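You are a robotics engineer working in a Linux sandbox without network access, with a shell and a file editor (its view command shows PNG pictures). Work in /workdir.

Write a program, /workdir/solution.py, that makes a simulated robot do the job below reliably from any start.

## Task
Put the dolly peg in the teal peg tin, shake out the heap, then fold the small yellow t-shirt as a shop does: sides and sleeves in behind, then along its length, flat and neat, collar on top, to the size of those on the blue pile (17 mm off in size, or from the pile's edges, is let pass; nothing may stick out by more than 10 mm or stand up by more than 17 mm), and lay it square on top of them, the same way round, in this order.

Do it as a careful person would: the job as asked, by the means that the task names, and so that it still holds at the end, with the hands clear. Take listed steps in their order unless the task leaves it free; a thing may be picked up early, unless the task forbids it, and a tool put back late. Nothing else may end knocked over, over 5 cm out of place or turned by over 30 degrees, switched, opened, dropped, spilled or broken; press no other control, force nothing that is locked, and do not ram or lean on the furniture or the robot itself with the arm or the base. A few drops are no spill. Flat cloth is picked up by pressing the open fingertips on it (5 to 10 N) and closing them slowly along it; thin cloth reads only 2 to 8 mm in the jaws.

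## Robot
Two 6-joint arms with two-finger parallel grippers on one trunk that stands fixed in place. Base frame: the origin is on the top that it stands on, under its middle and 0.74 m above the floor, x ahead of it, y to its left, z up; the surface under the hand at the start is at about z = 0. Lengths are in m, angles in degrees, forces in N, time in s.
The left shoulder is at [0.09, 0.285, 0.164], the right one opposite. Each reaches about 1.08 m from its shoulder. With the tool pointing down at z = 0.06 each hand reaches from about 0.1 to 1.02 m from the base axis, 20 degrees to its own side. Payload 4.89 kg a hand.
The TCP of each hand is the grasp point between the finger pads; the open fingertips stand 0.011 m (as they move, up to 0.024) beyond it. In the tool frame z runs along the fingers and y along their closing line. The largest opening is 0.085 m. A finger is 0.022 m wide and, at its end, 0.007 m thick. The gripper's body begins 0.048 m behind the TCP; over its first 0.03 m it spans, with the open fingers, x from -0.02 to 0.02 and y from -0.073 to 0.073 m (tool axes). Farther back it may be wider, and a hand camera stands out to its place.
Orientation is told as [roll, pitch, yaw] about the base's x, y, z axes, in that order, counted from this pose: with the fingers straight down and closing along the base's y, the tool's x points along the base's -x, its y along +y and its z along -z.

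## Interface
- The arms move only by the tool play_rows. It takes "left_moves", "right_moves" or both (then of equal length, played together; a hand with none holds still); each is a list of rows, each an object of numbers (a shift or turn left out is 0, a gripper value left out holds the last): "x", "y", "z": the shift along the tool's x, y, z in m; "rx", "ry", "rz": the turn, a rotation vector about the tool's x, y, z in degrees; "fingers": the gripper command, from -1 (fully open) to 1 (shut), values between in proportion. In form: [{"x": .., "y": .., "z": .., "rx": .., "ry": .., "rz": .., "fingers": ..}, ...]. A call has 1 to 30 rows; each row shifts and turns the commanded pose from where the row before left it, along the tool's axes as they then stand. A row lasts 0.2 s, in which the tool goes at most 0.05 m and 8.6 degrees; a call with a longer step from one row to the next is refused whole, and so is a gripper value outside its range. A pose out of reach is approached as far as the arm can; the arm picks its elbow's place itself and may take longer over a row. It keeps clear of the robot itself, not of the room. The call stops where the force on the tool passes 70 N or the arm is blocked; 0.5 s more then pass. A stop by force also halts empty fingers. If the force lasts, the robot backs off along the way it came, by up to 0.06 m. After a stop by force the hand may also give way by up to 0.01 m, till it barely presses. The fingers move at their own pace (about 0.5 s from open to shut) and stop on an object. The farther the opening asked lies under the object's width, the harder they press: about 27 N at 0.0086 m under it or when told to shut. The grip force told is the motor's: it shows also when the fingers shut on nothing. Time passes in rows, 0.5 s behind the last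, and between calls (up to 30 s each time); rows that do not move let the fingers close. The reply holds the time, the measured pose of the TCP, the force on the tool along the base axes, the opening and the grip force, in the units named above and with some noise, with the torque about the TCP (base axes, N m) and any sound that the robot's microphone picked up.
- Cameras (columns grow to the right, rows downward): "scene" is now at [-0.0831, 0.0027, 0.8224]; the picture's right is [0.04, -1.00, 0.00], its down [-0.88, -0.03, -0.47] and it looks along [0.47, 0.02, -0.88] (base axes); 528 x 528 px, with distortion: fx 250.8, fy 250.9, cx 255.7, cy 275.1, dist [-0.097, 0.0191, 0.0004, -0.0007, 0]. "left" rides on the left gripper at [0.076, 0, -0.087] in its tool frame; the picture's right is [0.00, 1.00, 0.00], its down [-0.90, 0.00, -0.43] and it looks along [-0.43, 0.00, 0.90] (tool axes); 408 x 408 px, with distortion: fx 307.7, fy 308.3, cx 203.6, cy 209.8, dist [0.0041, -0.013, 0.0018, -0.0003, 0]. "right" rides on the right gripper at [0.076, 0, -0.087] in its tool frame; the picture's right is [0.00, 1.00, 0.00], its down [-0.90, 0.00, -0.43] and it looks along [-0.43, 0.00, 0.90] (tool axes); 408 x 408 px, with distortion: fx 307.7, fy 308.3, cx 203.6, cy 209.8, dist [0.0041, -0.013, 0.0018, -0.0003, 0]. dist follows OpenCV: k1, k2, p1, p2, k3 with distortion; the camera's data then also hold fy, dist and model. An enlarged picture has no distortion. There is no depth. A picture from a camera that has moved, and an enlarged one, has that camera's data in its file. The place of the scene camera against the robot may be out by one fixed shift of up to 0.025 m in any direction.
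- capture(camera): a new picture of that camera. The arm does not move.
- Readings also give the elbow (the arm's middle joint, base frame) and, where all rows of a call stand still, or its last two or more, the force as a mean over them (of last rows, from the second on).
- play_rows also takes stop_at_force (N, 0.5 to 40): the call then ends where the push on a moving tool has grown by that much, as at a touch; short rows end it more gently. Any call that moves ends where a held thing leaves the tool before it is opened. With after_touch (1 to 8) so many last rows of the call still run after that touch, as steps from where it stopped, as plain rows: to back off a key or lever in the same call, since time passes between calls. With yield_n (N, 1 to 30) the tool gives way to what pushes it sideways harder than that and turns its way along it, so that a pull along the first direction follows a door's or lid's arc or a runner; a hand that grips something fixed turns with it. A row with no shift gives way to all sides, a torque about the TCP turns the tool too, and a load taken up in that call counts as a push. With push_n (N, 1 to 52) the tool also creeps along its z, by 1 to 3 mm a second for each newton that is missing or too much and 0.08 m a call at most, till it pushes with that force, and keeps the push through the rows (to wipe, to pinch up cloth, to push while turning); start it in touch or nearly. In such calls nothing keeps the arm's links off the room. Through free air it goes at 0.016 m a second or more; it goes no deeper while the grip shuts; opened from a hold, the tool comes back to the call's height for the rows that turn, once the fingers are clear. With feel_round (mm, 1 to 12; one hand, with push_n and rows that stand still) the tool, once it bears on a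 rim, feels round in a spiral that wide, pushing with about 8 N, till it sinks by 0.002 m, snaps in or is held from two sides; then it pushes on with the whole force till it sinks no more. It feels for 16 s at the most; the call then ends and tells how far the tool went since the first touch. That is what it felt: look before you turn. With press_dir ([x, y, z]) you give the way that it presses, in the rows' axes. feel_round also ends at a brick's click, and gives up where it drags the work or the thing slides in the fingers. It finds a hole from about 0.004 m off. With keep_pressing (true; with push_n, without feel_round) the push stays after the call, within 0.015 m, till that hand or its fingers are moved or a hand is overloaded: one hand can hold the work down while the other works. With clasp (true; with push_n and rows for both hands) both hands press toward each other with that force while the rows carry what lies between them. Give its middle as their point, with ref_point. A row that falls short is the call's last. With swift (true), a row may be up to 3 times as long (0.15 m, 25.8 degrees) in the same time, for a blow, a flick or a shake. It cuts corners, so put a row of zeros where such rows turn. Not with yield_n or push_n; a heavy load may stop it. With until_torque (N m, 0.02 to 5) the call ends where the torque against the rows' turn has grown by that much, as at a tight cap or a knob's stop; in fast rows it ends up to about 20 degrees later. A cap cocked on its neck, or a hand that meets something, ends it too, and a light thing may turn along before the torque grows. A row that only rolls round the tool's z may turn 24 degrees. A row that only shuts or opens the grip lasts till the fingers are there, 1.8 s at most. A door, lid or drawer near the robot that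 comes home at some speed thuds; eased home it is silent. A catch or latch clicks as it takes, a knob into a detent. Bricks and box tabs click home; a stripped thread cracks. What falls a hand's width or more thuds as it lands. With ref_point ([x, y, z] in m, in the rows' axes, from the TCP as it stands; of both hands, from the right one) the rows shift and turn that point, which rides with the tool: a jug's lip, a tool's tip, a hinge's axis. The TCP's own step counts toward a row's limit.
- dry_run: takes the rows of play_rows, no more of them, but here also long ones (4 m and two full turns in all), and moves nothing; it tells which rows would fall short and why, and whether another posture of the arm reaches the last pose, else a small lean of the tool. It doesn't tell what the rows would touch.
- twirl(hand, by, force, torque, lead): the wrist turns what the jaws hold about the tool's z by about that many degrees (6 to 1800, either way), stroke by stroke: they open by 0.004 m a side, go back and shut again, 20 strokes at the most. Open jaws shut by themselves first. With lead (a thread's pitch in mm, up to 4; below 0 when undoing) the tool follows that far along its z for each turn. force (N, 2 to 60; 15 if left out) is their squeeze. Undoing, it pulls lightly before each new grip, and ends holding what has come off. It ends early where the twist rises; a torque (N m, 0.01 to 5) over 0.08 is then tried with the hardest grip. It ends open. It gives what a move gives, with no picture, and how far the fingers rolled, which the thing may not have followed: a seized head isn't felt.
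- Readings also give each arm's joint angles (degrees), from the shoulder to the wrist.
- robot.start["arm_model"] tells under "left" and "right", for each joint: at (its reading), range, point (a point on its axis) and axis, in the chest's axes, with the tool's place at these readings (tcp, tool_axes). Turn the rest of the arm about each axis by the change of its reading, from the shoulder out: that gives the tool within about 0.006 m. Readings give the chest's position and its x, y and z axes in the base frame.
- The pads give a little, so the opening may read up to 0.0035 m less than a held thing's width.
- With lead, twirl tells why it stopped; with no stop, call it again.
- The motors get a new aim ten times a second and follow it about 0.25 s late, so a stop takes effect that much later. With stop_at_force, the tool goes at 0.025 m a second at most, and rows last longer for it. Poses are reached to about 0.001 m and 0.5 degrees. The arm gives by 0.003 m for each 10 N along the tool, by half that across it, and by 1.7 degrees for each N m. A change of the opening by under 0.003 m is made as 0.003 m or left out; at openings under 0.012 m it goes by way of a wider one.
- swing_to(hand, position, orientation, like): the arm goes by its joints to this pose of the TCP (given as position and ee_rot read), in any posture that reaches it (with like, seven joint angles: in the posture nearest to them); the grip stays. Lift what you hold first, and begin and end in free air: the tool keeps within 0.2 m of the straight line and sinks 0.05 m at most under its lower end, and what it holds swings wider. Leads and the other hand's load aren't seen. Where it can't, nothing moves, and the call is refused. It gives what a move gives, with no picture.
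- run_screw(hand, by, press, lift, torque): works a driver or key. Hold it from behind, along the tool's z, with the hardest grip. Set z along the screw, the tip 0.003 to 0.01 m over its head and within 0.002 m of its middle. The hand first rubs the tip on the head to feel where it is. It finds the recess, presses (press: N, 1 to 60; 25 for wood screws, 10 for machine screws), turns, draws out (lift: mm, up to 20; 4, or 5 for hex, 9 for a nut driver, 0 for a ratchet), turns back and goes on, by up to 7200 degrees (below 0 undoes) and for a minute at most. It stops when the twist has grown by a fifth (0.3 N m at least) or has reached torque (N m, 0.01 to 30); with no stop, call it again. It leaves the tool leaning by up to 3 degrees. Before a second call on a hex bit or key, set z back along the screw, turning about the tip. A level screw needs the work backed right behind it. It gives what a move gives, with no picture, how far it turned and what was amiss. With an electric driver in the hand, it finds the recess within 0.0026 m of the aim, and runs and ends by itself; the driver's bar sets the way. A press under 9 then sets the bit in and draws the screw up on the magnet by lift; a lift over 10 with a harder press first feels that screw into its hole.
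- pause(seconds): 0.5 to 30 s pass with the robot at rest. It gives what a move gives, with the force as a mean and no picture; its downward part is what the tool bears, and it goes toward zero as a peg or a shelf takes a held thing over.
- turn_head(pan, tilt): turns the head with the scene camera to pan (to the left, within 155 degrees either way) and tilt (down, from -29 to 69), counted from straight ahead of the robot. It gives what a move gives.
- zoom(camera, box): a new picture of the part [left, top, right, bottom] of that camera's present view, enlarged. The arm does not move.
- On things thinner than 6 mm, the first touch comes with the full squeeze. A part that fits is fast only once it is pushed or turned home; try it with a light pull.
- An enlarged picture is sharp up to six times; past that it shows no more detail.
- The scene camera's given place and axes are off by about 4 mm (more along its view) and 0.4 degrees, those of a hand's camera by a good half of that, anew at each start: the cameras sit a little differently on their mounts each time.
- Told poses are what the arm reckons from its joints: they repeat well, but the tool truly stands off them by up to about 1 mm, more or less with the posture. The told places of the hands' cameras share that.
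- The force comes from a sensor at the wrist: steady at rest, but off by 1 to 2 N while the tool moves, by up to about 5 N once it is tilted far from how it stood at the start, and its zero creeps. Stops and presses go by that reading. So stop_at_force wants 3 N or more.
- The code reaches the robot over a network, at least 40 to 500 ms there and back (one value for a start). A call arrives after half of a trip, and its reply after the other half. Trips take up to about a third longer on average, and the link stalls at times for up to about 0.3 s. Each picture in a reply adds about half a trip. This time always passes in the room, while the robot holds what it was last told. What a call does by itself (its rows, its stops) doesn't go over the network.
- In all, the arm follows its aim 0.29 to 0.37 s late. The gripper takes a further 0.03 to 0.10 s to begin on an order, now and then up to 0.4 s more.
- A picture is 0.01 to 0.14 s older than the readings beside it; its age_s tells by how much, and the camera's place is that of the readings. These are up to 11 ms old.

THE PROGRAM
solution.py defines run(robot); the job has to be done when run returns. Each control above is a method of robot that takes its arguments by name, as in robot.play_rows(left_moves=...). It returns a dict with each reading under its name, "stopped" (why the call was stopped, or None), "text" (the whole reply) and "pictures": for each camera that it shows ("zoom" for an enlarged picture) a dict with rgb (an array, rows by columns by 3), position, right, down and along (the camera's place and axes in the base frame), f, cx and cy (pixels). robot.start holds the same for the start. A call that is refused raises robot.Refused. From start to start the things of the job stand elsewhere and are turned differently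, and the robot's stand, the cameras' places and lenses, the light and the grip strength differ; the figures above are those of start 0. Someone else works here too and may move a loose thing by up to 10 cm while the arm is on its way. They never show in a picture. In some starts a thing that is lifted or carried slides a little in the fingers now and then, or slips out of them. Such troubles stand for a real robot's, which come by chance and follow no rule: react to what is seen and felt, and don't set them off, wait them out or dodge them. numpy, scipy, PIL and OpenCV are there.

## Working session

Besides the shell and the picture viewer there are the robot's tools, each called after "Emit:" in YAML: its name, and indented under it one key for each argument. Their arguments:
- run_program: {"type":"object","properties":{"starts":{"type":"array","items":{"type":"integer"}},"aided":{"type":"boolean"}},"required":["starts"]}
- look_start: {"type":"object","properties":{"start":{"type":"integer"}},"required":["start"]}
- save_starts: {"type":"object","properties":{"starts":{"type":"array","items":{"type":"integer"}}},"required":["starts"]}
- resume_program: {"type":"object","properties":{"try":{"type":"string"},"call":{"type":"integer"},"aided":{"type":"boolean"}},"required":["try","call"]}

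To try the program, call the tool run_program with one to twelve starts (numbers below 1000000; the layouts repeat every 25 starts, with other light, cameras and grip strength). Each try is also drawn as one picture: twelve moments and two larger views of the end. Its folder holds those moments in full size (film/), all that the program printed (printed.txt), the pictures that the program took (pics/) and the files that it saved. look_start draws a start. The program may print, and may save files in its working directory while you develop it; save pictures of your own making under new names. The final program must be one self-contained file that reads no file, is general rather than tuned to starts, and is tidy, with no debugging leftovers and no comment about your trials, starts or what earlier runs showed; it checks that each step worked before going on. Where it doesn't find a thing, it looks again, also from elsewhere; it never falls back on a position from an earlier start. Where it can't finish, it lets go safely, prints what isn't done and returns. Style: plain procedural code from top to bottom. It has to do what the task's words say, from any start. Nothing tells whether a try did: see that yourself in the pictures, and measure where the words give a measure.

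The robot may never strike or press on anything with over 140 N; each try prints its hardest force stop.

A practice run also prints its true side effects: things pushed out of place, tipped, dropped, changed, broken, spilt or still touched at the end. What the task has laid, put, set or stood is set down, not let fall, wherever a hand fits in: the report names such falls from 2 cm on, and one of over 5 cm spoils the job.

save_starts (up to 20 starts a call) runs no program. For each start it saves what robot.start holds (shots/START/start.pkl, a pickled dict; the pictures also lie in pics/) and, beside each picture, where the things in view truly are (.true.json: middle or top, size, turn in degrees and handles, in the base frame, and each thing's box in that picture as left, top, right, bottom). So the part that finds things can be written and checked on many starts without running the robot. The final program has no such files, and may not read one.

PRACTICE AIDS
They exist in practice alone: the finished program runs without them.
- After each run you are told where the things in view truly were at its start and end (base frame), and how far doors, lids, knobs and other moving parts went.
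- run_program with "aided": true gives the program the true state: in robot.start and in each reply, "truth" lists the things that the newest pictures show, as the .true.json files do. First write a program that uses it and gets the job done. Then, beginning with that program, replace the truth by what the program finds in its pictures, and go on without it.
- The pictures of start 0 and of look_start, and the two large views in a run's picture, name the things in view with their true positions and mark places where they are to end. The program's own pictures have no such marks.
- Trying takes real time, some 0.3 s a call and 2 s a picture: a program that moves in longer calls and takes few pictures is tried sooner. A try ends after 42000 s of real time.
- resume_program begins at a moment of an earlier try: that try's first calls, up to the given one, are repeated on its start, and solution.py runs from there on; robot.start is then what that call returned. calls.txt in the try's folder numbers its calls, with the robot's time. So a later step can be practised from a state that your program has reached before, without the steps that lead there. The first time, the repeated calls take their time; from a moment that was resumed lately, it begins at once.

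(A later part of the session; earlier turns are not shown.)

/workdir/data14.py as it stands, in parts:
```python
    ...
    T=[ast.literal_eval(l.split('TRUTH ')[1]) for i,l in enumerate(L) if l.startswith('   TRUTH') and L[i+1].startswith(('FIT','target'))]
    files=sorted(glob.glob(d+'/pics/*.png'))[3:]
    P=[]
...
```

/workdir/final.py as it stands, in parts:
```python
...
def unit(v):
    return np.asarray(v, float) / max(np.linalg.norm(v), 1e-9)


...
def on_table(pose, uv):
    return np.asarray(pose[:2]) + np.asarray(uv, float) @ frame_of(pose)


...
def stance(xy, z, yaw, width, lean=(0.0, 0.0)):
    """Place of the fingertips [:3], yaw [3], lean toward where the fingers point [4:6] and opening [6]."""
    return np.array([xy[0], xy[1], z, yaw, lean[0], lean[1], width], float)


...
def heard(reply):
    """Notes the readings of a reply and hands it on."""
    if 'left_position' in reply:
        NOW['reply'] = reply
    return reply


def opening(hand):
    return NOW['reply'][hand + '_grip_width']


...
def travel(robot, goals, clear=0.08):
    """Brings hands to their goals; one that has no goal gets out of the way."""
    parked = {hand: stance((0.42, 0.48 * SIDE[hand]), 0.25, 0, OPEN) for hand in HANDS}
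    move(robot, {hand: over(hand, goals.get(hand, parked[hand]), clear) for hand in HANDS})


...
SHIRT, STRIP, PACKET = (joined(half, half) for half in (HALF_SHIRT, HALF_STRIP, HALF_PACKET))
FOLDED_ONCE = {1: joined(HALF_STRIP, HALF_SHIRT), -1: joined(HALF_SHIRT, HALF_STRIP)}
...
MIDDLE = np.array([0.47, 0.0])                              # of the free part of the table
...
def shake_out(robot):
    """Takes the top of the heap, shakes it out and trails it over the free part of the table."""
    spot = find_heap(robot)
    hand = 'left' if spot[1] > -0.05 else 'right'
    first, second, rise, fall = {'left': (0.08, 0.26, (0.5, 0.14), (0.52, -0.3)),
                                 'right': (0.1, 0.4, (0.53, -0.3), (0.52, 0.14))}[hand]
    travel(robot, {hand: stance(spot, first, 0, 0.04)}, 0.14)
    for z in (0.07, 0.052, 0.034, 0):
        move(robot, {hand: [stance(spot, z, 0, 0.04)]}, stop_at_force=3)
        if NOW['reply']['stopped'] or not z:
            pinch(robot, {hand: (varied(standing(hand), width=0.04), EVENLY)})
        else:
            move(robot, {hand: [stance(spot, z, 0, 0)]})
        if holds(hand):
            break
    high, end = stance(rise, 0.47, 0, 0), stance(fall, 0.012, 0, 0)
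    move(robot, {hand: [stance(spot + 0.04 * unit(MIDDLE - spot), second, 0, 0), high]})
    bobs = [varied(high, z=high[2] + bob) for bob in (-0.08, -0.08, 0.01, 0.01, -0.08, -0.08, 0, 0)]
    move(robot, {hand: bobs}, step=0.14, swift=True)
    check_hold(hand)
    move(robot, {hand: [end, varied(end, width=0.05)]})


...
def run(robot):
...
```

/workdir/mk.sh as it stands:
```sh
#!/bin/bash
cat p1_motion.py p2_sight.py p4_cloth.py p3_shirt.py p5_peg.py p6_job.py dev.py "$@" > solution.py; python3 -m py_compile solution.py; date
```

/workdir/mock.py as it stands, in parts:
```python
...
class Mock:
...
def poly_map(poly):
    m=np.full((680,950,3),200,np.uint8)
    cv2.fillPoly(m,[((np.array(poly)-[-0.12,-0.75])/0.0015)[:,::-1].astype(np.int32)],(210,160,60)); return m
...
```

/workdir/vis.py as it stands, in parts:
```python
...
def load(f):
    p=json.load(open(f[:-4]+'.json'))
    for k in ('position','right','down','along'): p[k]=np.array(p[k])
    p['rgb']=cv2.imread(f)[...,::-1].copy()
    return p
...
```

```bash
    goals = np.c_[2 * creases - spots[:, 0] + side * 0.004, spots[:, 1]]
    fold_over(robot, on_table(pose, spots), on_table(pose, goals), -side * frame_of(pose)[0],
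              width=0.028, gap=0.004, thickness=0.003, landing=0.006, least=ONE_PLY)


def fold_hem_up(robot, pose, mask):
    """Folds the strip along its length: the hem goes to just below the shoulders."""
    across = edges_of(pose, mask, [LENGTH - 0.03])[0] + [0.02, -0.02]
    middle = edges_of(pose, mask, [0.05, 0.07, 0.09]).mean()
    spots = np.c_[across, edges_of(pose, mask, across, 0)[:, 1]]
    goals = np.c_[across - across.mean() + middle, [HEM_GOAL, HEM_GOAL]]
    fold_over(robot, on_table(pose, spots), on_table(pose, goals), -frame_of(pose)[1],
              width=0.044, gap=0.005, thickness=0.005, landing=0.01, least=TWO_PLIES, curl=12)


def fold_up(robot, pose, mask, side):
    """Folds both sides in and then the length, and makes sure of each fold before the next."""
    pose, mask = examine(robot, FOLDED_ONCE[-side], fold_first_side(robot, pose, mask, side), 0.004)
    widths = np.ptp(edges_of(pose, mask, np.arange(0.26, 0.41, 0.02)), axis=1)
    if np.abs(widths - 0.245).max() > 0.024 or misfit(FOLDED_ONCE[-side], pose, mask) > 0.045:
        raise Trouble('the first side does not lie flat')
    fold_second_side(robot, pose, mask, side)
    pose, mask = examine(robot, STRIP, pose, 0.008)
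    if misfit(STRIP, pose, mask) > 0.03:
        raise Trouble('the second side does not lie flat')
    fold_hem_up(robot, pose, mask)
    pose, mask = examine(robot, PACKET, pose, 0.014)
    if misfit(PACKET, pose, mask) > 0.025:
        raise Trouble('the length is not folded neatly')
    return pose, mask


# ---------------------------------------------------------------- laying it on the pile

OFF_AT_MOST, OUT_AT_MOST, UP_AT_MOST = 0.017, 0.01, 0.017
DOUBT = 0.002               # of what the cameras measure
PACKET_THICKNESS = 0.009

# The hands' path down to the pile: how far back from its end and how high, their lean, and the share of their heel.
DESCENT = [(0.17, 0.2, 32, 1)] * 3 + [(0.18, 0.166, 35, 1), (0.128, 0.152, 40, 0.8), (0.08, 0.126, 44, 0.4),
                                     (0.045, 0.095, 48, 0), (0.016, 0.06, 48, 0), (0, 0.024, 48, 0)]


def ways_to_pile(pose, pile, across, level, length, width):
    """Ways from a pinch of that width at that level of the folded shirt onto the pile, the most upright first.

    The fold is dragged a little all the way down, so that neither layer is left slack; then the shoulders are
    stroked out. While they are far back the hands heel over, which turns the right arm's shoulder from the cloth."""
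    line, last_line, tilt = pose[2] % 360 - 90, pile[2] + 90, np.degrees(PACKET_THICKNESS / width)
    span, end = np.ptp(across), level - 0.011 + (0.234 - length) / 2
    carry = [(on_table(pose, (across.mean(), v)), z, line, lean, 0)
             for v, z, lean in ((level, 0, tilt), (level + 0.01, 0.04, tilt), (length - 0.02, 0.19, 0))]
    carry += [(MIDDLE - [0.05, 0.04], 0.26, (line + last_line) / 2, 0, 0), (pile[:2], 0.26, last_line, -10, 0.6)]
    stroke = [(0, 0.024, 48, 0)] * 2 + [(-0.02, 0.021, 36, 0), (-width - 0.004, 0.014, 20, 0),
                                       (-width - 0.014, 0.07, 20, 0)]
    options = []
    for heel, splay, most in itertools.product((0, 10, 18, 26, 34), (6, 12, 18), (0.18, 0.165, 0.15)):
        down = [(on_table(pile, (-0.0001 * part * heel, end + min(back, most))), PILE_TOP + z, last_line, -lean, part)
                for back, z, lean, part in DESCENT + stroke]
        route = [bar(xy, z, angle, lean * heading(angle - 90) - part * heel * heading(angle), splay)
                 for xy, z, angle, lean, part in carry + down]
        ways = ways_along(route, span + 0.004)
        for hand, way in ways.items():
            way[-len(stroke):] = [varied(end_of(b, hand, span + more), width=0.024)
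                                  for b, more in zip(route[-len(stroke):], (0.004, 0.004, 0.006, 0.012, 0.012))]
        corner = on_table(pile, (FOLDED_WIDTH / 2, end + most))
        shoulder_gap = (corner - ARM_BASE['right']) @ heading(arm_heading('right', ways['right'][8]))
        options.append((heel + splay + 1000 * (max(0.078 - shoulder_gap, 0) - 1.5 * most), ways))
    return [ways for _, ways in sorted(options, key=lambda option: option[0])]


def lay_on_pile(robot, pose, mask, pile):
    """Lifts the folded shirt by its shoulders and its hem together and trails it onto the pile, front up."""
    across = edges_of(pose, mask, [0.05, 0.07]).mean(0) + [0.02, -0.02]
    top = edges_of(pose, mask, across, 0)[:, 0].mean()
    length = edges_of(pose, mask, across * 0.7, 0)[:, 1].mean()
    width, inward = np.clip(0.066 + 1.7 * (length - top - 0.225), 0.062, 0.08), frame_of(pose)[1]
    for ways in ways_to_pile(pose, pile, across, top - 0.006 + width, length, width):
        ways = turned(ways, easy_turns(ways))
        stations = {hand: [way[k] for k in (0, 2, 3, 4, 5, 8, 9, 10, 13, 18)] for hand, way in ways.items()}
        if all_in_reach(robot, stations, width + 0.016, inward):
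            break
    else:
        raise Trouble('the hands cannot reach all the way to the pile')
    grips = {hand: (varied(way[0], width=width), inward) for hand, way in ways.items()}
    pinch(robot, grips, thickness=PACKET_THICKNESS, least=MANY_PLIES)
    move(robot, {hand: way[1:5] for hand, way in ways.items()}, step=0.04)
    check_hold(*HANDS)
    put_down(robot, {hand: way[5:] for hand, way in ways.items()}, 0.03)


def pat(robot, middle, spots):
    """Presses the cloth on the pile down at the spots, or as near as the hand gets; it leans away from the robot."""
    travel(robot, {'right': leaning(middle, 0.1, 45, 24, 0, 0.026)})
    for spot in spots:
        for part, (yaw, pitch) in itertools.product((1, 0.85), ((45, 20), (30, 28), (60, 28), (45, 36))):
            down = leaning(middle + part * (spot - middle), PILE_TOP + 0.009 + 0.0002 * pitch, yaw, pitch, 0, 0.026)
            up = varied(down, z=0.1)
            if in_reach(robot, {'right': [up, down, up]}):
                move(robot, {'right': [up, up] + [down] * 4 + [up]}, step=0.03)
                break


def finish(robot, pile):
    """Pats the shirt on the pile flat and makes sure that it lies as asked; gives its measures in words."""
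    edges, highest, spots = inspect_pile(robot, pile)
    for enough in (0.008, 0.012, 0.014):
        if spots and highest > enough:
            pat(robot, on_table(pile, (0, FOLDED_LENGTH / 2)), spots)
            edges, highest, spots = inspect_pile(robot, pile)
    sizes = edges[:2] + edges[2:]
    measures = ("it is %+.0f mm off in width and %+.0f mm in length, its edges lie %+.0f to %+.0f mm outside "
                "the pile's and it stands up by %.0f mm" % tuple(1000 * np.r_[sizes, edges.min(), edges.max(), highest]))
    off = max(np.abs(sizes).max(), -edges.min())
    if off + DOUBT > OFF_AT_MOST or edges.max() > OUT_AT_MOST or highest + DOUBT > UP_AT_MOST:
        raise Trouble(measures)
    return measures


# ---------------------------------------------------------------- the job

def fold_onto_pile(robot):
    """Opens the shirt, folds it and lays it on the pile; where a step goes wrong, it is opened and folded anew."""
    heaped = True
    while NOW['reply']['time_s'] < TIME_FOR_TRIES:
        try:
            pose, mask, side = open_up(robot, heaped)
            heaped = False
            pose, mask = fold_up(robot, pose, mask, side)
            heaped = True
            pile = find_pile(robot)
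            lay_on_pile(robot, pose, mask, pile)
            return finish(robot, pile)
        except (Trouble, robot.Refused) as trouble:
            print('Folding the shirt: %s.' % trouble)
            let_go(robot)
    raise Trouble('there is no time for another try')


def run(robot):
    NOW.update(reply=robot.start, aim={}, mount={}, room=None)
    undone = 'the peg is not put away and the shirt is not folded'
    try:
        put_peg_away(robot)
        undone = 'the shirt does not lie folded on the pile as asked'
        measures = fold_onto_pile(robot)
        print('Done. The peg is in its tin and the shirt on the pile: %s.' % measures)
    except (Trouble, robot.Refused) as trouble:
        print('Not done: %s (%s).' % (undone, trouble))
        let_go(robot)
    try:
        travel(robot, {hand: stance((0.5, 0.22 * SIDE[hand]), 0.3, 0, OPEN) for hand in HANDS}, 0.14)
    except Trouble as trouble:
        print('The hands are not back at rest: %s.' % trouble)
EOF
cat f1.py f2.py f3.py > final.py && rm f1.py f2.py f3.py && python3 -m py_compile final.py && wc -l final.py && awk 'length>120{print FILENAME": "FNR": "length}' final.py
```

```text
1385 final.py
final.py: 1344: 121
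```

```bash
cd /workdir && python3 - <<'EOF'
s=open('final.py').read()
s=s.replace('''    measures = ("it is %+.0f mm off in width and %+.0f mm in length, its edges lie %+.0f to %+.0f mm outside "
                "the pile's and it stands up by %.0f mm" % tuple(1000 * np.r_[sizes, edges.min(), edges.max(), highest]))
''','''    measures = ("it is %+.0f mm off in width and %+.0f mm in length, its edges lie %+.0f to %+.0f mm outside the "
                "pile's and it stands up by %.0f mm" % tuple(1000 * np.r_[sizes, edges.min(), edges.max(), highest]))
''')
open('final.py','w').write(s)
EOF
cat > tmp/lint.py <<'EOF'
import ast,sys,builtins,symtable
src=open(sys.argv[1]).read(); tree=ast.parse(src)
top=symtable.symtable(src,'f','exec'); G={s.get_name() for s in top.get_symbols() if s.is_assigned() or s.is_imported() or s.is_namespace()}
used=set()
def walk(t):
    for s in t.get_symbols():
        if s.is_global() and s.is_referenced():
            used.add(s.get_name())
            if s.get_name() not in G and not hasattr(builtins,s.get_name()): print('UNDEFINED',t.get_name(),s.get_name())
        if t.get_type()=='function' and s.is_local() and s.get_name() in G: print('shadows',t.get_name(),s.get_name())
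    for c in t.get_children(): walk(c)
walk(top)
print('unused globals',G-used)
for f in tree.body:
    if isinstance(f,ast.FunctionDef):
        st={n.id for n in ast.walk(f) if isinstance(n,ast.Name) and isinstance(n.ctx,ast.Store)}|{a.arg for a in f.args.args}
        ld={n.id for n in ast.walk(f) if isinstance(n,ast.Name) and isinstance(n.ctx,ast.Load)}
        if st-ld-{'_'}: print('unused',f.name,st-ld-{'_'})
for i,l in enumerate(src.split('\n')):
    if len(l)>120: print('long',i+1,len(l))
EOF
python3 tmp/lint.py final.py
./mk.sh >/dev/null; cp solution.py tmp/devsol.py
cat > tmp/eq.py <<'EOF'
import sys,os,importlib,json; sys.path.insert(0,'/workdir'); sys.path.insert(0,'/workdir/tmp'); os.chdir('/workdir')
from mock import *
def record(modname,k,variant):
    os.chdir('/workdir/tmp'); S=importlib.reload(importlib.import_module(modname)); os.chdir('/workdir')
    dev=hasattr(S,'snap')
    if dev:
        S.snap=lambda *a:None; S.setup=lambda r:None
        for n in ('keep','kept','seen','fit_seen','store','kept_relief'): setattr(S,n,lambda *a,**k:None)
    S.TIME_FOR_TRIES=330
    def scene(poly):
        m=poly_map(poly); m[566:]=40; y=m[...,2]<100
        cv2.fillPoly(m,[((np.array([(0.11,-0.3),(0.34,-0.3),(0.34,-0.1),(0.11,-0.1)])-[-0.12,-0.75])/0.0015)[:,::-1].astype(np.int32)],(90,130,190))
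        cv2.fillPoly(m,[((np.array([(0.35,0.28),(0.6,0.28),(0.6,0.5),(0.35,0.5)])-[-0.12,-0.75])/0.0015)[:,::-1].astype(np.int32)],(150,125,90))
        m[y&(m[...,0]>60)]=(210,160,60); return m
    T=S.SHIRT[0]; P=np.array([0.41,0.2,110])
    def clip(P,lo,hi,vmax=1): return S.on_table(P,np.c_[np.clip(T[:,0],lo,hi),np.minimum(T[:,1],vmax)])
    def after(name,f):
        g=getattr(S,name)
        def h(robot,*a,**kw):
            r=g(robot,*a,**kw); robot.maps=[f(r,a)]; return r
        setattr(S,name,h)
    tri=[[(0.5,-0.27),(0.4,0.0),(0.6,0.02)],[(0.5,-0.3),(0.4,0.15),(0.6,0.02)]][variant]
    after('hoist' if dev else 'shake_out',lambda r,a:scene(tri))
    after('spread',lambda r,a:scene(clip(np.array([0.4,0.15,95.]),*[(-0.1,1),(-1,0.1)][variant])))
    after('lay_open',lambda r,a:scene(clip(P,-1,1)))
    after('fold_first_side',lambda r,a:scene(S.on_table(r,S.FOLDED_ONCE[-a[2]][0])))
    after('fold_second_side',lambda r,a:scene(S.on_table(a[0],S.STRIP[0])))
    after('fold_hem_up',lambda r,a:scene(S.on_table(a[0],S.PACKET[0])))
    fs=S.front_shows
    S.front_shows=lambda *a: fs(*a) or True
    S.put_peg_away=lambda r:None
    S.find_pile=lambda r:np.array([0.335,-0.2,3.])
    S.bulges=lambda pics,mask:(0.009,[np.array([0.2,-0.15]),np.array([0.28,-0.25])])
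    after('lay_on_pile',lambda r,a:scene(S.on_table(a[2],S.PACKET[0])))
    M=Mock(k,[scene(tri)]); log=[]; cnt=[0]
    for n in ('play_rows','dry_run','zoom','capture','pause'):
        def mk(n,g):
            def h(**kw):
                log.append((n,kw)); r=g(**kw)
                if n=='dry_run':
                    cnt[0]+=1
                    if variant and cnt[0]%3 and cnt[0]>4: r['text']='no'
                return r
            return h
        setattr(M,n,mk(n,getattr(M,n)))
    S.run(M); return log
def flat(x):
    if isinstance(x,dict): return [v for k in sorted(x) for v in [k]+flat(x[k])]
    if isinstance(x,(list,tuple)): return [v for y in x for v in flat(y)]
    return [x]
for k,variant in ((0,0),(3,1)):
    a,b=record('devsol',k,variant),record('final',k,variant)
    bad=0
    for i,(x,y) in enumerate(zip(a,b)):
        fx,fy=flat(x),flat(y)
        if len(fx)!=len(fy) or any((p!=q) if isinstance(p,str) or isinstance(q,str) else abs(p-q)>2e-6 for p,q in zip(fx,fy)):
            bad+=1
            if bad<3: print('DIFF',i,str(x)[:400],'\n',str(y)[:400])
    print('calls',len(a),len(b),'differences',bad)
EOF
python3 tmp/eq.py 2>&1 | grep -v '^!!'
```

```text
unused globals {'run'}
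Folding the shirt: it is -24 mm off in width and -30 mm in length, its edges lie -16 to -11 mm outside the pile's and it stands up by 9 mm.
Folding the shirt: it is -24 mm off in width and -30 mm in length, its edges lie -16 to -11 mm outside the pile's and it stands up by 9 mm.
Not done: the shirt does not lie folded on the pile as asked (there is no time for another try).
Folding the shirt: it is -24 mm off in width and -30 mm in length, its edges lie -16 to -11 mm outside the pile's and it stands up by 9 mm.
Folding the shirt: it is -24 mm off in width and -30 mm in length, its edges lie -16 to -11 mm outside the pile's and it stands up by 9 mm.
Not done: the shirt does not lie folded on the pile as asked (there is no time for another try).
calls 194 194 differences 0
Opening the shirt: the hands cannot reach all the way with the shirt.
Opening the shirt: the hands cannot reach all the way with the shirt.
Opening the shirt: the hands cannot reach all the way with the shirt.
Opening the shirt: the hands cannot reach all the way with the shirt.
Opening the shirt: the hands cannot reach all the way with the shirt.
Opening the shirt: the hands cannot reach all the way with the shirt.
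Opening the shirt: the hands cannot reach all the way with the shirt.
Opening the shirt: the hands cannot reach all the way with the shirt.
Folding the shirt: the shirt does not come to lie open.
Not done: the shirt does not lie folded on the pile as asked (there is no time for another try).
Opening the shirt: the hands cannot reach all the way with the shirt.
Opening the shirt: the hands cannot reach all the way with the shirt.
Opening the shirt: the hands cannot reach all the way with the shirt.
Opening the shirt: the hands cannot reach all the way with the shirt.
Opening the shirt: the hands cannot reach all the way with the shirt.
Opening the shirt: the hands cannot reach all the way with the shirt.
Opening the shirt: the hands cannot reach all the way with the shirt.
Opening the shirt: the hands cannot reach all the way with the shirt.
Folding the shirt: the shirt does not come to lie open.
Not done: the shirt does not lie folded on the pile as asked (there is no time for another try).
calls 172 172 differences 0
```

```bash
cd /workdir && python3 - <<'EOF'
s=open('final.py').read()
old=s[s.index("    first, second, rise, fall = {"):s.index("    for z in (0.07, 0.052, 0.034, 0):")]
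new='''    if hand == 'left':
        hover, lift, rise, fall = 0.08, 0.26, (0.5, 0.14), (0.52, -0.3)
    else:       # on this side it may lie on the pile
        hover, lift, rise, fall = 0.1, 0.4, (0.53, -0.3), (0.52, 0.14)
    travel(robot, {hand: stance(spot, hover, 0, 0.04)}, 0.14)
'''
s=s.replace(old,new).replace("unit(MIDDLE - spot), second, 0, 0)","unit(MIDDLE - spot), lift, 0, 0)")
open('final.py','w').write(s)
EOF
cat > replay.py <<'EOF'
"""Feeds the pictures of a try to a program, with the mock's kinematics."""
import sys,os,glob,importlib; sys.path.insert(0,'/workdir'); sys.path.insert(0,'/workdir/tmp'); os.chdir('/workdir')
from mock import *
from vis import load
class Out(Exception): pass
class Replay(Mock):
    def __init__(s,d):
        Mock.__init__(s,0,None)
        s.q=[(f,load(f)) for f in sorted(glob.glob(d+'/pics/*.png'),key=lambda f:int(os.path.basename(f).split('_')[0]))[3:]]
        s.q=[(f,p) for f,p in s.q if p['position'][2]<0.75]
    def reply(s,**kw):
        r=Mock.reply(s,**kw)
        for h in s.p: r[h+'_grip_width']=max(s.w[h],0.0051)
        return r
    def nxt(s,c):
        if not s.q or c not in s.q[0][0].split('/')[-1]: raise Out(c+' '+str(s.q and s.q[0][0]))
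        s.file,p=s.q.pop(0); return s.reply(pictures={c:p})
    def capture(s,camera): return s.nxt(camera)
    def zoom(s,camera,box): return s.nxt('zoom')
EOF
cat > tmp/eq2.py <<'EOF'
import sys; sys.path.insert(0,'/workdir')
from replay import *
def record(modname,d):
    os.chdir('/workdir/tmp'); S=importlib.reload(importlib.import_module(modname)); os.chdir('/workdir')
    if hasattr(S,'snap'):
        S.snap=lambda *a:None; S.setup=lambda r:None
        for n in ('keep','kept','seen','fit_seen','store','kept_relief'): setattr(S,n,lambda *a,**k:None)
    M=Replay(d); log=[]; cnt=[0]
    for n in ('play_rows','dry_run','zoom','capture','pause'):
        def mk(n,g):
            def h(**kw):
                log.append((n,kw)); r=g(**kw)
                if n=='dry_run' and M.t>215:
                    cnt[0]+=1
                    if cnt[0]%3: r['text']='no'
                return r
            return h
        setattr(M,n,mk(n,getattr(M,n)))
    try: S.run(M)
    except Out as e: print('out',e)
    return log
def flat(x):
    if isinstance(x,dict): return [v for k in sorted(x) for v in [k]+flat(x[k])]
    if isinstance(x,(list,tuple)): return [v for y in x for v in flat(y)]
    return [x]
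for d in sys.argv[1:]:
    a,b=record('devsol',d),record('final',d)
    bad=0
    for i,(x,y) in enumerate(zip(a,b)):
        fx,fy=flat(x),flat(y)
        if len(fx)!=len(fy) or any((p!=q) if isinstance(p,str) or isinstance(q,str) else abs(p-q)>2e-6 for p,q in zip(fx,fy)):
            bad+=1
            if bad<2: print('DIFF',i,str(x)[:300],'\n',str(y)[:300])
    print(d,'calls',len(a),len(b),'differences',bad)
EOF
python3 tmp/lint.py final.py; for k in 26 27 28 29 39 40 43 49; do (python3 tmp/eq2.py runs/039_start$k 2>&1 | grep -v '^!!' > tmp/eq_$k.txt) & done; wait; cat tmp/eq_*.txt | cut -c1-200
```

```text
unused globals {'run'}
Done. The peg is in its tin and the shirt on the pile: it is -3 mm off in width and -15 mm in length, its edges lie -8 to +3 mm outside the pile's and it stands up by 7 mm.
Done. The peg is in its tin and the shirt on the pile: it is -3 mm off in width and -15 mm in length, its edges lie -8 to +3 mm outside the pile's and it stands up by 7 mm.
runs/039_start26 calls 140 140 differences 0
Done. The peg is in its tin and the shirt on the pile: it is -0 mm off in width and -4 mm in length, its edges lie -4 to +4 mm outside the pile's and it stands up by 6 mm.
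Done. The peg is in its tin and the shirt on the pile: it is -0 mm off in width and -4 mm in length, its edges lie -4 to +4 mm outside the pile's and it stands up by 6 mm.
runs/039_start27 calls 122 122 differences 0
Done. The peg is in its tin and the shirt on the pile: it is +0 mm off in width and +1 mm in length, its edges lie -2 to +3 mm outside the pile's and it stands up by 7 mm.
Done. The peg is in its tin and the shirt on the pile: it is +0 mm off in width and +1 mm in length, its edges lie -2 to +3 mm outside the pile's and it stands up by 7 mm.
runs/039_start28 calls 159 159 differences 0
Done. The peg is in its tin and the shirt on the pile: it is +9 mm off in width and -7 mm in length, its edges lie -4 to +6 mm outside the pile's and it stands up by 7 mm.
Done. The peg is in its tin and the shirt on the pile: it is +9 mm off in width and -7 mm in length, its edges lie -4 to +6 mm outside the pile's and it stands up by 7 mm.
runs/039_start29 calls 163 163 differences 0
Done. The peg is in its tin and the shirt on the pile: it is +7 mm off in width and -7 mm in length, its edges lie -9 to +5 mm outside the pile's and it stands up by 11 mm.
Done. The peg is in its tin and the shirt on the pile: it is +7 mm off in width and -7 mm in length, its edges lie -9 to +5 mm outside the pile's and it stands up by 11 mm.
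runs/039_start39 calls 166 166 differences 0
Done. The peg is in its tin and the shirt on the pile: it is +5 mm off in width and -7 mm in length, its edges lie -4 to +6 mm outside the pile's and it stands up by 6 mm.
Done. The peg is in its tin and the shirt on the pile: it is +5 mm off in width and -7 mm in length, its edges lie -4 to +6 mm outside the pile's and it stands up by 6 mm.
runs/039_start40 calls 141 141 differences 0
Done. The peg is in its tin and the shirt on the pile: it is -1 mm off in width and -13 mm in length, its edges lie -8 to +3 mm outside the pile's and it stands up by 8 mm.
Done. The peg is in its tin and the shirt on the pile: it is -1 mm off in width and -13 mm in length, its edges lie -8 to +3 mm outside the pile's and it stands up by 8 mm.
runs/039_start43 calls 163 163 differences 0
Done. The peg is in its tin and the shirt on the pile: it is +1 mm off in width and -3 mm in length, its edges lie -6 to +3 mm outside the pile's and it stands up by 7 mm.
Done. The peg is in its tin and the shirt on the pile: it is +1 mm off in width and -3 mm in length, its edges lie -6 to +3 mm outside the pile's and it stands up by 7 mm.
runs/039_start49 calls 140 140 differences 0
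```

```bash
cd /workdir && cp final.py solution.py && cp final.py old/final47.py
```

```text
(no output)
```

Emit:
run_program:
  starts: [100,101,102,103,104,105,106,107,108,109,110,111]
  aided: false

```text
start 100: the program ran to its end; ended at 407 s after 242 calls; force stops 0; side effects: none; picture: runs/047_start100/film.png
truly, at the start (base frame, m): dolly peg middle [0.024, -0.074, 0.008], turned 3.0 degrees; tin top [0.031, -0.22, 0.004], turned -91.0 degrees; small yellow t-shirt middle [0.165, 0.209, 0.033], its own corners (two of the hem, then the upper outer ends) [[0.097, 0.209, 0.001], [0.156, 0.211, 0.001], [0.199, 0.11, 0.001], [0.11, 0.287, 0.001]], the middle of its top edge [0.254, 0.203, 0.008], 19% lying open; ironing basket middle [0.435, 0.408, 0.023], turned -1.0 degrees
truly, at the end (base frame, m): dolly peg middle [0.026, -0.218, 0.012], turned 89.0 degrees; tin top [0.031, -0.22, 0.004], turned -91.0 degrees; small yellow t-shirt middle [0.193, -0.184, 0.055], its own corners (two of the hem, then the upper outer ends) [[0.281, -0.152, 0.055], [0.269, -0.202, 0.064], [0.223, -0.141, 0.051], [0.229, -0.228, 0.059]], the middle of its top edge [0.306, -0.188, 0.049], 26% lying open; ironing basket middle [0.435, 0.408, 0.023], turned -1.0 degrees; folded blue t-shirt middle [0.211, -0.188, 0.031], turned -87.0 degrees; folded blue t-shirt middle [0.222, -0.183, 0.01], turned -90.0 degrees
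Putting the peg away: stopped in row 6 (right hand): the held thing left the tool; the commanded pose is now the measured one.
Done. The peg is in its tin and the shirt on the pile: it is -14 mm off in width and -5 mm in length, its edges lie -10 to +4 mm outside the pile's and it stands up by 7 mm.

start 101: the program ran to its end; ended at 406 s after 166 calls; force stops 0; side effects: none; picture: runs/047_start101/film.png
truly, at the start (base frame, m): dolly peg middle [0.028, -0.093, 0.008], turned 12.0 degrees; tin top [0.023, -0.232, 0.004], turned -80.0 degrees; small yellow t-shirt middle [0.165, 0.209, 0.033], its own corners (two of the hem, then the upper outer ends) [[0.097, 0.209, 0.001], [0.156, 0.211, 0.001], [0.199, 0.11, 0.001], [0.11, 0.287, 0.001]], the middle of its top edge [0.254, 0.203, 0.008], 19% lying open; ironing basket middle [0.509, 0.389, 0.023], turned -11.0 degrees
truly, at the end (base frame, m): dolly peg middle [0.024, -0.236, 0.012], turned 100.0 degrees; tin top [0.023, -0.232, 0.004], turned -80.0 degrees; small yellow t-shirt middle [0.208, -0.222, 0.054], its own corners (two of the hem, then the upper outer ends) [[0.285, -0.19, 0.054], [0.293, -0.232, 0.056], [0.233, -0.169, 0.064], [0.242, -0.255, 0.056]], the middle of its top edge [0.314, -0.214, 0.043], 27% lying open; ironing basket middle [0.509, 0.389, 0.023], turned -11.0 degrees; folded blue t-shirt middle [0.224, -0.223, 0.031], turned -83.0 degrees; folded blue t-shirt middle [0.236, -0.214, 0.01], turned -86.0 degrees
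Done. The peg is in its tin and the shirt on the pile: it is -1 mm off in width and -9 mm in length, its edges lie -10 to +2 mm outside the pile's and it stands up by 7 mm.

start 102: the program ran to its end; ended at 470 s after 187 calls; force stops 0; side effects: none; picture: runs/047_start102/film.png
truly, at the start (base frame, m): dolly peg middle [0.031, -0.093, 0.008], turned -26.0 degrees; tin top [0.007, -0.216, 0.004], turned -88.0 degrees; small yellow t-shirt middle [0.155, 0.191, 0.033], its own corners (two of the hem, then the upper outer ends) [[0.223, 0.191, 0.001], [0.164, 0.189, 0.001], [0.121, 0.29, 0.001], [0.21, 0.113, 0.001]], the middle of its top edge [0.066, 0.197, 0.008], 19% lying open; ironing basket middle [0.484, 0.385, 0.023], turned -13.0 degrees
truly, at the end (base frame, m): dolly peg middle [0.005, -0.217, 0.012], turned 91.0 degrees; tin top [0.007, -0.216, 0.004], turned -88.0 degrees; small yellow t-shirt middle [0.212, -0.192, 0.053], its own corners (two of the hem, then the upper outer ends) [[0.298, -0.173, 0.051], [0.294, -0.222, 0.051], [0.254, -0.146, 0.057], [0.233, -0.222, 0.055]], the middle of its top edge [0.327, -0.201, 0.043], 28% lying open; ironing basket middle [0.484, 0.385, 0.023], turned -13.0 degrees; folded blue t-shirt middle [0.216, -0.197, 0.031], turned -93.0 degrees; folded blue t-shirt middle [0.226, -0.196, 0.01], turned -95.0 degrees
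Done. The peg is in its tin and the shirt on the pile: it is +1 mm off in width and -2 mm in length, its edges lie -4 to +4 mm outside the pile's and it stands up by 5 mm.

start 103: the program ran to its end; ended at 303 s after 124 calls; force stops 0; side effects: none; picture: runs/047_start103/film.png
truly, at the start (base frame, m): dolly peg middle [0.027, -0.102, 0.008], turned 1.0 degrees; tin top [0.022, -0.228, 0.004], turned -83.0 degrees; small yellow t-shirt middle [0.155, 0.191, 0.033], its own corners (two of the hem, then the upper outer ends) [[0.223, 0.191, 0.001], [0.164, 0.189, 0.001], [0.121, 0.29, 0.001], [0.21, 0.113, 0.001]], the middle of its top edge [0.066, 0.197, 0.008], 19% lying open; ironing basket middle [0.466, 0.421, 0.023], turned 1.0 degrees; folded blue t-shirt middle [0.222, -0.214, 0.031], turned -92.0 degrees; folded blue t-shirt middle [0.232, -0.212, 0.01], turned -94.0 degrees
truly, at the end (base frame, m): dolly peg middle [0.019, -0.231, 0.012], turned 96.0 degrees; tin top [0.022, -0.228, 0.004], turned -83.0 degrees; small yellow t-shirt middle [0.213, -0.208, 0.053], its own corners (two of the hem, then the upper outer ends) [[0.309, -0.195, 0.048], [0.294, -0.262, 0.049], [0.239, -0.165, 0.051], [0.264, -0.256, 0.057]], the middle of its top edge [0.321, -0.219, 0.044], 26% lying open; ironing basket middle [0.466, 0.421, 0.023], turned 1.0 degrees; folded blue t-shirt middle [0.222, -0.214, 0.031], turned -92.0 degrees; folded blue t-shirt middle [0.232, -0.212, 0.01], turned -94.0 degrees
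Done. The peg is in its tin and the shirt on the pile: it is -2 mm off in width and -10 mm in length, its edges lie -7 to +1 mm outside the pile's and it stands up by 7 mm.

start 104: the program ran to its end; ended at 321 s after 141 calls; force stops 0; side effects: none; picture: runs/047_start104/film.png
truly, at the start (base frame, m): dolly peg middle [0.031, -0.103, 0.008], turned -40.0 degrees; tin top [0.012, -0.235, 0.004], turned -90.0 degrees; small yellow t-shirt middle [0.165, 0.209, 0.033], its own corners (two of the hem, then the upper outer ends) [[0.097, 0.209, 0.001], [0.156, 0.211, 0.001], [0.199, 0.11, 0.001], [0.11, 0.287, 0.001]], the middle of its top edge [0.254, 0.203, 0.008], 19% lying open; ironing basket middle [0.464, 0.404, 0.023], turned 2.0 degrees; folded blue t-shirt middle [0.219, -0.237, 0.031], turned -95.0 degrees; folded blue t-shirt middle [0.229, -0.239, 0.01], turned -97.0 degrees
truly, at the end (base frame, m): dolly peg middle [0.014, -0.242, 0.012], turned 89.0 degrees; tin top [0.012, -0.235, 0.004], turned -90.0 degrees; small yellow t-shirt middle [0.208, -0.233, 0.053], its own corners (two of the hem, then the upper outer ends) [[0.301, -0.224, 0.046], [0.278, -0.28, 0.05], [0.231, -0.2, 0.051], [0.249, -0.27, 0.061]], the middle of its top edge [0.317, -0.249, 0.044], 27% lying open; ironing basket middle [0.464, 0.404, 0.023], turned 2.0 degrees; folded blue t-shirt middle [0.219, -0.237, 0.031], turned -95.0 degrees; folded blue t-shirt middle [0.229, -0.239, 0.01], turned -97.0 degrees
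Done. The peg is in its tin and the shirt on the pile: it is +1 mm off in width and -3 mm in length, its edges lie -5 to +3 mm outside the pile's and it stands up by 8 mm.

start 105: the program ran to its end; ended at 801 s after 325 calls; force stops 0; side effects: none; picture: runs/047_start105/film.png
truly, at the start (base frame, m): dolly peg middle [0.01, -0.095, 0.008], turned -20.0 degrees; tin top [0.003, -0.218, 0.004], turned -98.0 degrees; small yellow t-shirt middle [0.165, 0.209, 0.033], its own corners (two of the hem, then the upper outer ends) [[0.097, 0.209, 0.001], [0.156, 0.211, 0.001], [0.199, 0.11, 0.001], [0.11, 0.287, 0.001]], the middle of its top edge [0.254, 0.203, 0.008], 19% lying open; ironing basket middle [0.537, 0.415, 0.023], turned 10.0 degrees; folded blue t-shirt middle [0.225, -0.229, 0.031], turned -88.0 degrees; folded blue t-shirt middle [0.235, -0.225, 0.01], turned -91.0 degrees
truly, at the end (base frame, m): dolly peg middle [0.002, -0.223, 0.012], turned 81.0 degrees; tin top [0.003, -0.218, 0.004], turned -98.0 degrees; small yellow t-shirt middle [0.208, -0.229, 0.052], its own corners (two of the hem, then the upper outer ends) [[0.294, -0.196, 0.05], [0.295, -0.252, 0.05], [0.239, -0.182, 0.052], [0.241, -0.27, 0.056]], the middle of its top edge [0.323, -0.227, 0.043], 28% lying open; ironing basket middle [0.537, 0.415, 0.023], turned 10.0 degrees; folded blue t-shirt middle [0.225, -0.229, 0.031], turned -88.0 degrees; folded blue t-shirt middle [0.235, -0.225, 0.01], turned -91.0 degrees
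Folding the shirt: the shirt does not lie square on the pile.
Done. The peg is in its tin and the shirt on the pile: it is +2 mm off in width and -3 mm in length, its edges lie -9 to +6 mm outside the pile's and it stands up by 6 mm.

start 106: the program ran to its end; ended at 692 s after 300 calls; force stops 0; side effects: none; picture: runs/047_start106/film.png
truly, at the start (base frame, m): dolly peg middle [0.034, -0.078, 0.008], turned -6.0 degrees; tin top [0.005, -0.207, 0.004], turned -97.0 degrees; small yellow t-shirt middle [0.155, 0.191, 0.033], its own corners (two of the hem, then the upper outer ends) [[0.223, 0.191, 0.001], [0.164, 0.189, 0.001], [0.121, 0.29, 0.001], [0.21, 0.113, 0.001]], the middle of its top edge [0.066, 0.197, 0.008], 19% lying open; ironing basket middle [0.491, 0.396, 0.023], turned -5.0 degrees
truly, at the end (base frame, m): dolly peg middle [0.0, -0.206, 0.012], turned 83.0 degrees; tin top [0.005, -0.207, 0.004], turned -97.0 degrees; small yellow t-shirt middle [0.212, -0.207, 0.053], its own corners (two of the hem, then the upper outer ends) [[0.295, -0.145, 0.05], [0.306, -0.227, 0.046], [0.237, -0.156, 0.055], [0.254, -0.238, 0.053]], the middle of its top edge [0.326, -0.209, 0.044], 28% lying open; ironing basket middle [0.491, 0.396, 0.023], turned -5.0 degrees; folded blue t-shirt middle [0.221, -0.206, 0.031], turned -89.0 degrees; folded blue t-shirt middle [0.231, -0.202, 0.01], turned -91.0 degrees
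Folding the shirt: it is +11 mm off in width and +7 mm in length, its edges lie -1 to +11 mm outside the pile's and it stands up by 12 mm.
Done. The peg is in its tin and the shirt on the pile: it is +6 mm off in width and -3 mm in length, its edges lie -2 to +5 mm outside the pile's and it stands up by 6 mm.

start 107: the program ran to its end; ended at 1123 s after 389 calls; force stops 0; side effects: none; picture: runs/047_start107/film.png
truly, at the start (base frame, m): dolly peg middle [0.014, -0.091, 0.008], turned -9.0 degrees; tin top [0.021, -0.218, 0.004], turned -89.0 degrees; small yellow t-shirt middle [0.155, 0.191, 0.033], its own corners (two of the hem, then the upper outer ends) [[0.223, 0.191, 0.001], [0.164, 0.189, 0.001], [0.121, 0.29, 0.001], [0.21, 0.113, 0.001]], the middle of its top edge [0.066, 0.197, 0.008], 19% lying open; ironing basket middle [0.51, 0.43, 0.023], turned -4.0 degrees; folded blue t-shirt middle [0.222, -0.212, 0.031], turned -86.0 degrees; folded blue t-shirt middle [0.234, -0.205, 0.01], turned -88.0 degrees
truly, at the end (base frame, m): dolly peg middle [0.023, -0.224, 0.012], turned 90.0 degrees; tin top [0.021, -0.218, 0.004], turned -89.0 degrees; small yellow t-shirt middle [0.206, -0.196, 0.055], its own corners (two of the hem, then the upper outer ends) [[0.29, -0.172, 0.05], [0.25, -0.135, 0.049], [0.226, -0.174, 0.064], [0.248, -0.246, 0.054]], the middle of its top edge [0.318, -0.199, 0.045], 27% lying open; ironing basket middle [0.51, 0.43, 0.023], turned -4.0 degrees; folded blue t-shirt middle [0.222, -0.212, 0.031], turned -86.0 degrees; folded blue t-shirt middle [0.234, -0.205, 0.01], turned -88.0 degrees
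Folding the shirt: the shirt does not lie square on the pile.
Done. The peg is in its tin and the shirt on the pile: it is -4 mm off in width and -7 mm in length, its edges lie -11 to +7 mm outside the pile's and it stands up by 8 mm.

start 108: the program ran to its end; ended at 433 s after 177 calls; force stops 0; side effects: none; picture: runs/047_start108/film.png
truly, at the start (base frame, m): dolly peg middle [0.016, -0.097, 0.008], turned -32.0 degrees; tin top [0.015, -0.228, 0.004], turned -108.0 degrees; small yellow t-shirt middle [0.155, 0.191, 0.033], its own corners (two of the hem, then the upper outer ends) [[0.223, 0.191, 0.001], [0.164, 0.189, 0.001], [0.121, 0.29, 0.001], [0.21, 0.113, 0.001]], the middle of its top edge [0.066, 0.197, 0.008], 19% lying open; ironing basket middle [0.474, 0.381, 0.023], turned -13.0 degrees
truly, at the end (base frame, m): dolly peg middle [0.016, -0.232, 0.012], turned 72.0 degrees; tin top [0.015, -0.228, 0.004], turned -108.0 degrees; small yellow t-shirt middle [0.214, -0.21, 0.052], its own corners (two of the hem, then the upper outer ends) [[0.302, -0.18, 0.051], [0.301, -0.239, 0.05], [0.25, -0.159, 0.056], [0.246, -0.249, 0.051]], the middle of its top edge [0.325, -0.219, 0.043], 28% lying open; ironing basket middle [0.474, 0.381, 0.023], turned -13.0 degrees; folded blue t-shirt middle [0.221, -0.219, 0.031], turned -92.0 degrees; folded blue t-shirt middle [0.232, -0.218, 0.01], turned -94.0 degrees
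Done. The peg is in its tin and the shirt on the pile: it is -2 mm off in width and -8 mm in length, its edges lie -7 to +6 mm outside the pile's and it stands up by 8 mm.

start 109: the program ran to its end; ended at 365 s after 161 calls; force stops 0; side effects: none; picture: runs/047_start109/film.png
truly, at the start (base frame, m): dolly peg middle [0.018, -0.101, 0.008], turned -33.0 degrees; tin top [0.006, -0.23, 0.004], turned -81.0 degrees; small yellow t-shirt middle [0.165, 0.209, 0.033], its own corners (two of the hem, then the upper outer ends) [[0.097, 0.209, 0.001], [0.156, 0.211, 0.001], [0.199, 0.11, 0.001], [0.11, 0.287, 0.001]], the middle of its top edge [0.254, 0.203, 0.008], 19% lying open; ironing basket middle [0.475, 0.408, 0.023], turned -9.0 degrees
truly, at the end (base frame, m): dolly peg middle [0.0, -0.229, 0.012], turned 98.0 degrees; tin top [0.006, -0.23, 0.004], turned -81.0 degrees; small yellow t-shirt middle [0.215, -0.181, 0.053], its own corners (two of the hem, then the upper outer ends) [[0.296, -0.125, 0.051], [0.308, -0.199, 0.051], [0.234, -0.129, 0.056], [0.257, -0.216, 0.051]], the middle of its top edge [0.324, -0.171, 0.043], 27% lying open; ironing basket middle [0.475, 0.408, 0.023], turned -9.0 degrees; folded blue t-shirt middle [0.222, -0.18, 0.031], turned -86.0 degrees; folded blue t-shirt middle [0.234, -0.174, 0.01], turned -89.0 degrees
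Done. The peg is in its tin and the shirt on the pile: it is +10 mm off in width and -4 mm in length, its edges lie -4 to +6 mm outside the pile's and it stands up by 7 mm.

start 110: the program ran to its end; ended at 304 s after 137 calls; force stops 0; side effects: none; picture: runs/047_start110/film.png
truly, at the start (base frame, m): dolly peg middle [0.035, -0.089, 0.008], turned -26.0 degrees; tin top [0.027, -0.243, 0.004], turned -89.0 degrees; small yellow t-shirt middle [0.155, 0.191, 0.033], its own corners (two of the hem, then the upper outer ends) [[0.223, 0.191, 0.001], [0.164, 0.189, 0.001], [0.121, 0.29, 0.001], [0.21, 0.113, 0.001]], the middle of its top edge [0.066, 0.197, 0.008], 19% lying open; ironing basket middle [0.488, 0.42, 0.023], turned 2.0 degrees; folded blue t-shirt middle [0.219, -0.235, 0.031], turned -88.0 degrees; folded blue t-shirt middle [0.229, -0.231, 0.01], turned -91.0 degrees
truly, at the end (base frame, m): dolly peg middle [0.025, -0.25, 0.012], turned 91.0 degrees; tin top [0.027, -0.243, 0.004], turned -89.0 degrees; small yellow t-shirt middle [0.213, -0.233, 0.054], its own corners (two of the hem, then the upper outer ends) [[0.297, -0.187, 0.051], [0.292, -0.267, 0.055], [0.244, -0.189, 0.055], [0.263, -0.261, 0.054]], the middle of its top edge [0.324, -0.238, 0.043], 27% lying open; ironing basket middle [0.488, 0.42, 0.023], turned 2.0 degrees; folded blue t-shirt middle [0.219, -0.235, 0.031], turned -88.0 degrees; folded blue t-shirt middle [0.229, -0.231, 0.01], turned -91.0 degrees
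Done. The peg is in its tin and the shirt on the pile: it is +3 mm off in width and -3 mm in length, its edges lie -3 to +4 mm outside the pile's and it stands up by 7 mm.

start 111: the program ran to its end; ended at 453 s after 191 calls; force stops 0; side effects: none; picture: runs/047_start111/film.png
truly, at the start (base frame, m): dolly peg middle [0.028, -0.091, 0.008], turned -29.0 degrees; tin top [0.032, -0.237, 0.004], turned -86.0 degrees; small yellow t-shirt middle [0.155, 0.191, 0.033], its own corners (two of the hem, then the upper outer ends) [[0.223, 0.191, 0.001], [0.164, 0.189, 0.001], [0.121, 0.29, 0.001], [0.21, 0.113, 0.001]], the middle of its top edge [0.066, 0.197, 0.008], 19% lying open; ironing basket middle [0.522, 0.419, 0.023], turned -8.0 degrees
truly, at the end (base frame, m): dolly peg middle [0.033, -0.243, 0.012], turned 94.0 degrees; tin top [0.032, -0.237, 0.004], turned -86.0 degrees; small yellow t-shirt middle [0.221, -0.205, 0.055], its own corners (two of the hem, then the upper outer ends) [[0.283, -0.152, 0.054], [0.291, -0.21, 0.047], [0.259, -0.148, 0.06], [0.244, -0.237, 0.053]], the middle of its top edge [0.331, -0.184, 0.043], 26% lying open; ironing basket middle [0.522, 0.419, 0.023], turned -8.0 degrees; folded blue t-shirt middle [0.223, -0.207, 0.031], turned -80.0 degrees; folded blue t-shirt middle [0.234, -0.195, 0.01], turned -83.0 degrees
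Done. The peg is in its tin and the shirt on the pile: it is -6 mm off in width and -3 mm in length, its edges lie -11 to +8 mm outside the pile's and it stands up by 11 mm.
```

```bash
cd /workdir && ls runs/047_start100 runs/047_start100/film && cat > tmp/last.py <<'EOF'
"""montage of the last top zoom of each try (the first of the stereo pair)"""
import sys,glob,cv2,os,numpy as np
num=lambda d:int(d.split('start')[-1].split('_')[0])
run=sys.argv[1]; size=int(sys.argv[2]); sel=sys.argv[3].split(',') if len(sys.argv)>3 else None
ims=[]
for d in sorted(glob.glob(f'runs/{run}_*'),key=num):
    if sel and str(num(d)) not in sel: continue
    f=sorted(glob.glob(d+'/pics/*_zoom.png'),key=lambda f:int(os.path.basename(f).split('_')[0]))
    im=cv2.resize(cv2.imread(f[-2]),(size,size),interpolation=cv2.INTER_AREA); cv2.putText(im,str(num(d)),(5,22),0,0.8,(0,0,255),2); ims.append(im)
n=1600//size
while len(ims)%n: ims.append(ims[0]*0)
cv2.imwrite('tmp/a.png',np.vstack([np.hstack(ims[i:i+n]) for i in range(0,len(ims),n)]))
EOF
python3 tmp/last.py 047 400
```

```text
runs/047_start100:
calls.txt
film
film.png
pics
printed.txt
solution.py

runs/047_start100/film:
00_0s.png
01_21s.png
02_38s.png
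03_60s.png
04_83s.png
05_110s.png
06_132s.png
07_166s.png
08_219s.png
09_280s.png
10_336s.png
11_407s.png
```

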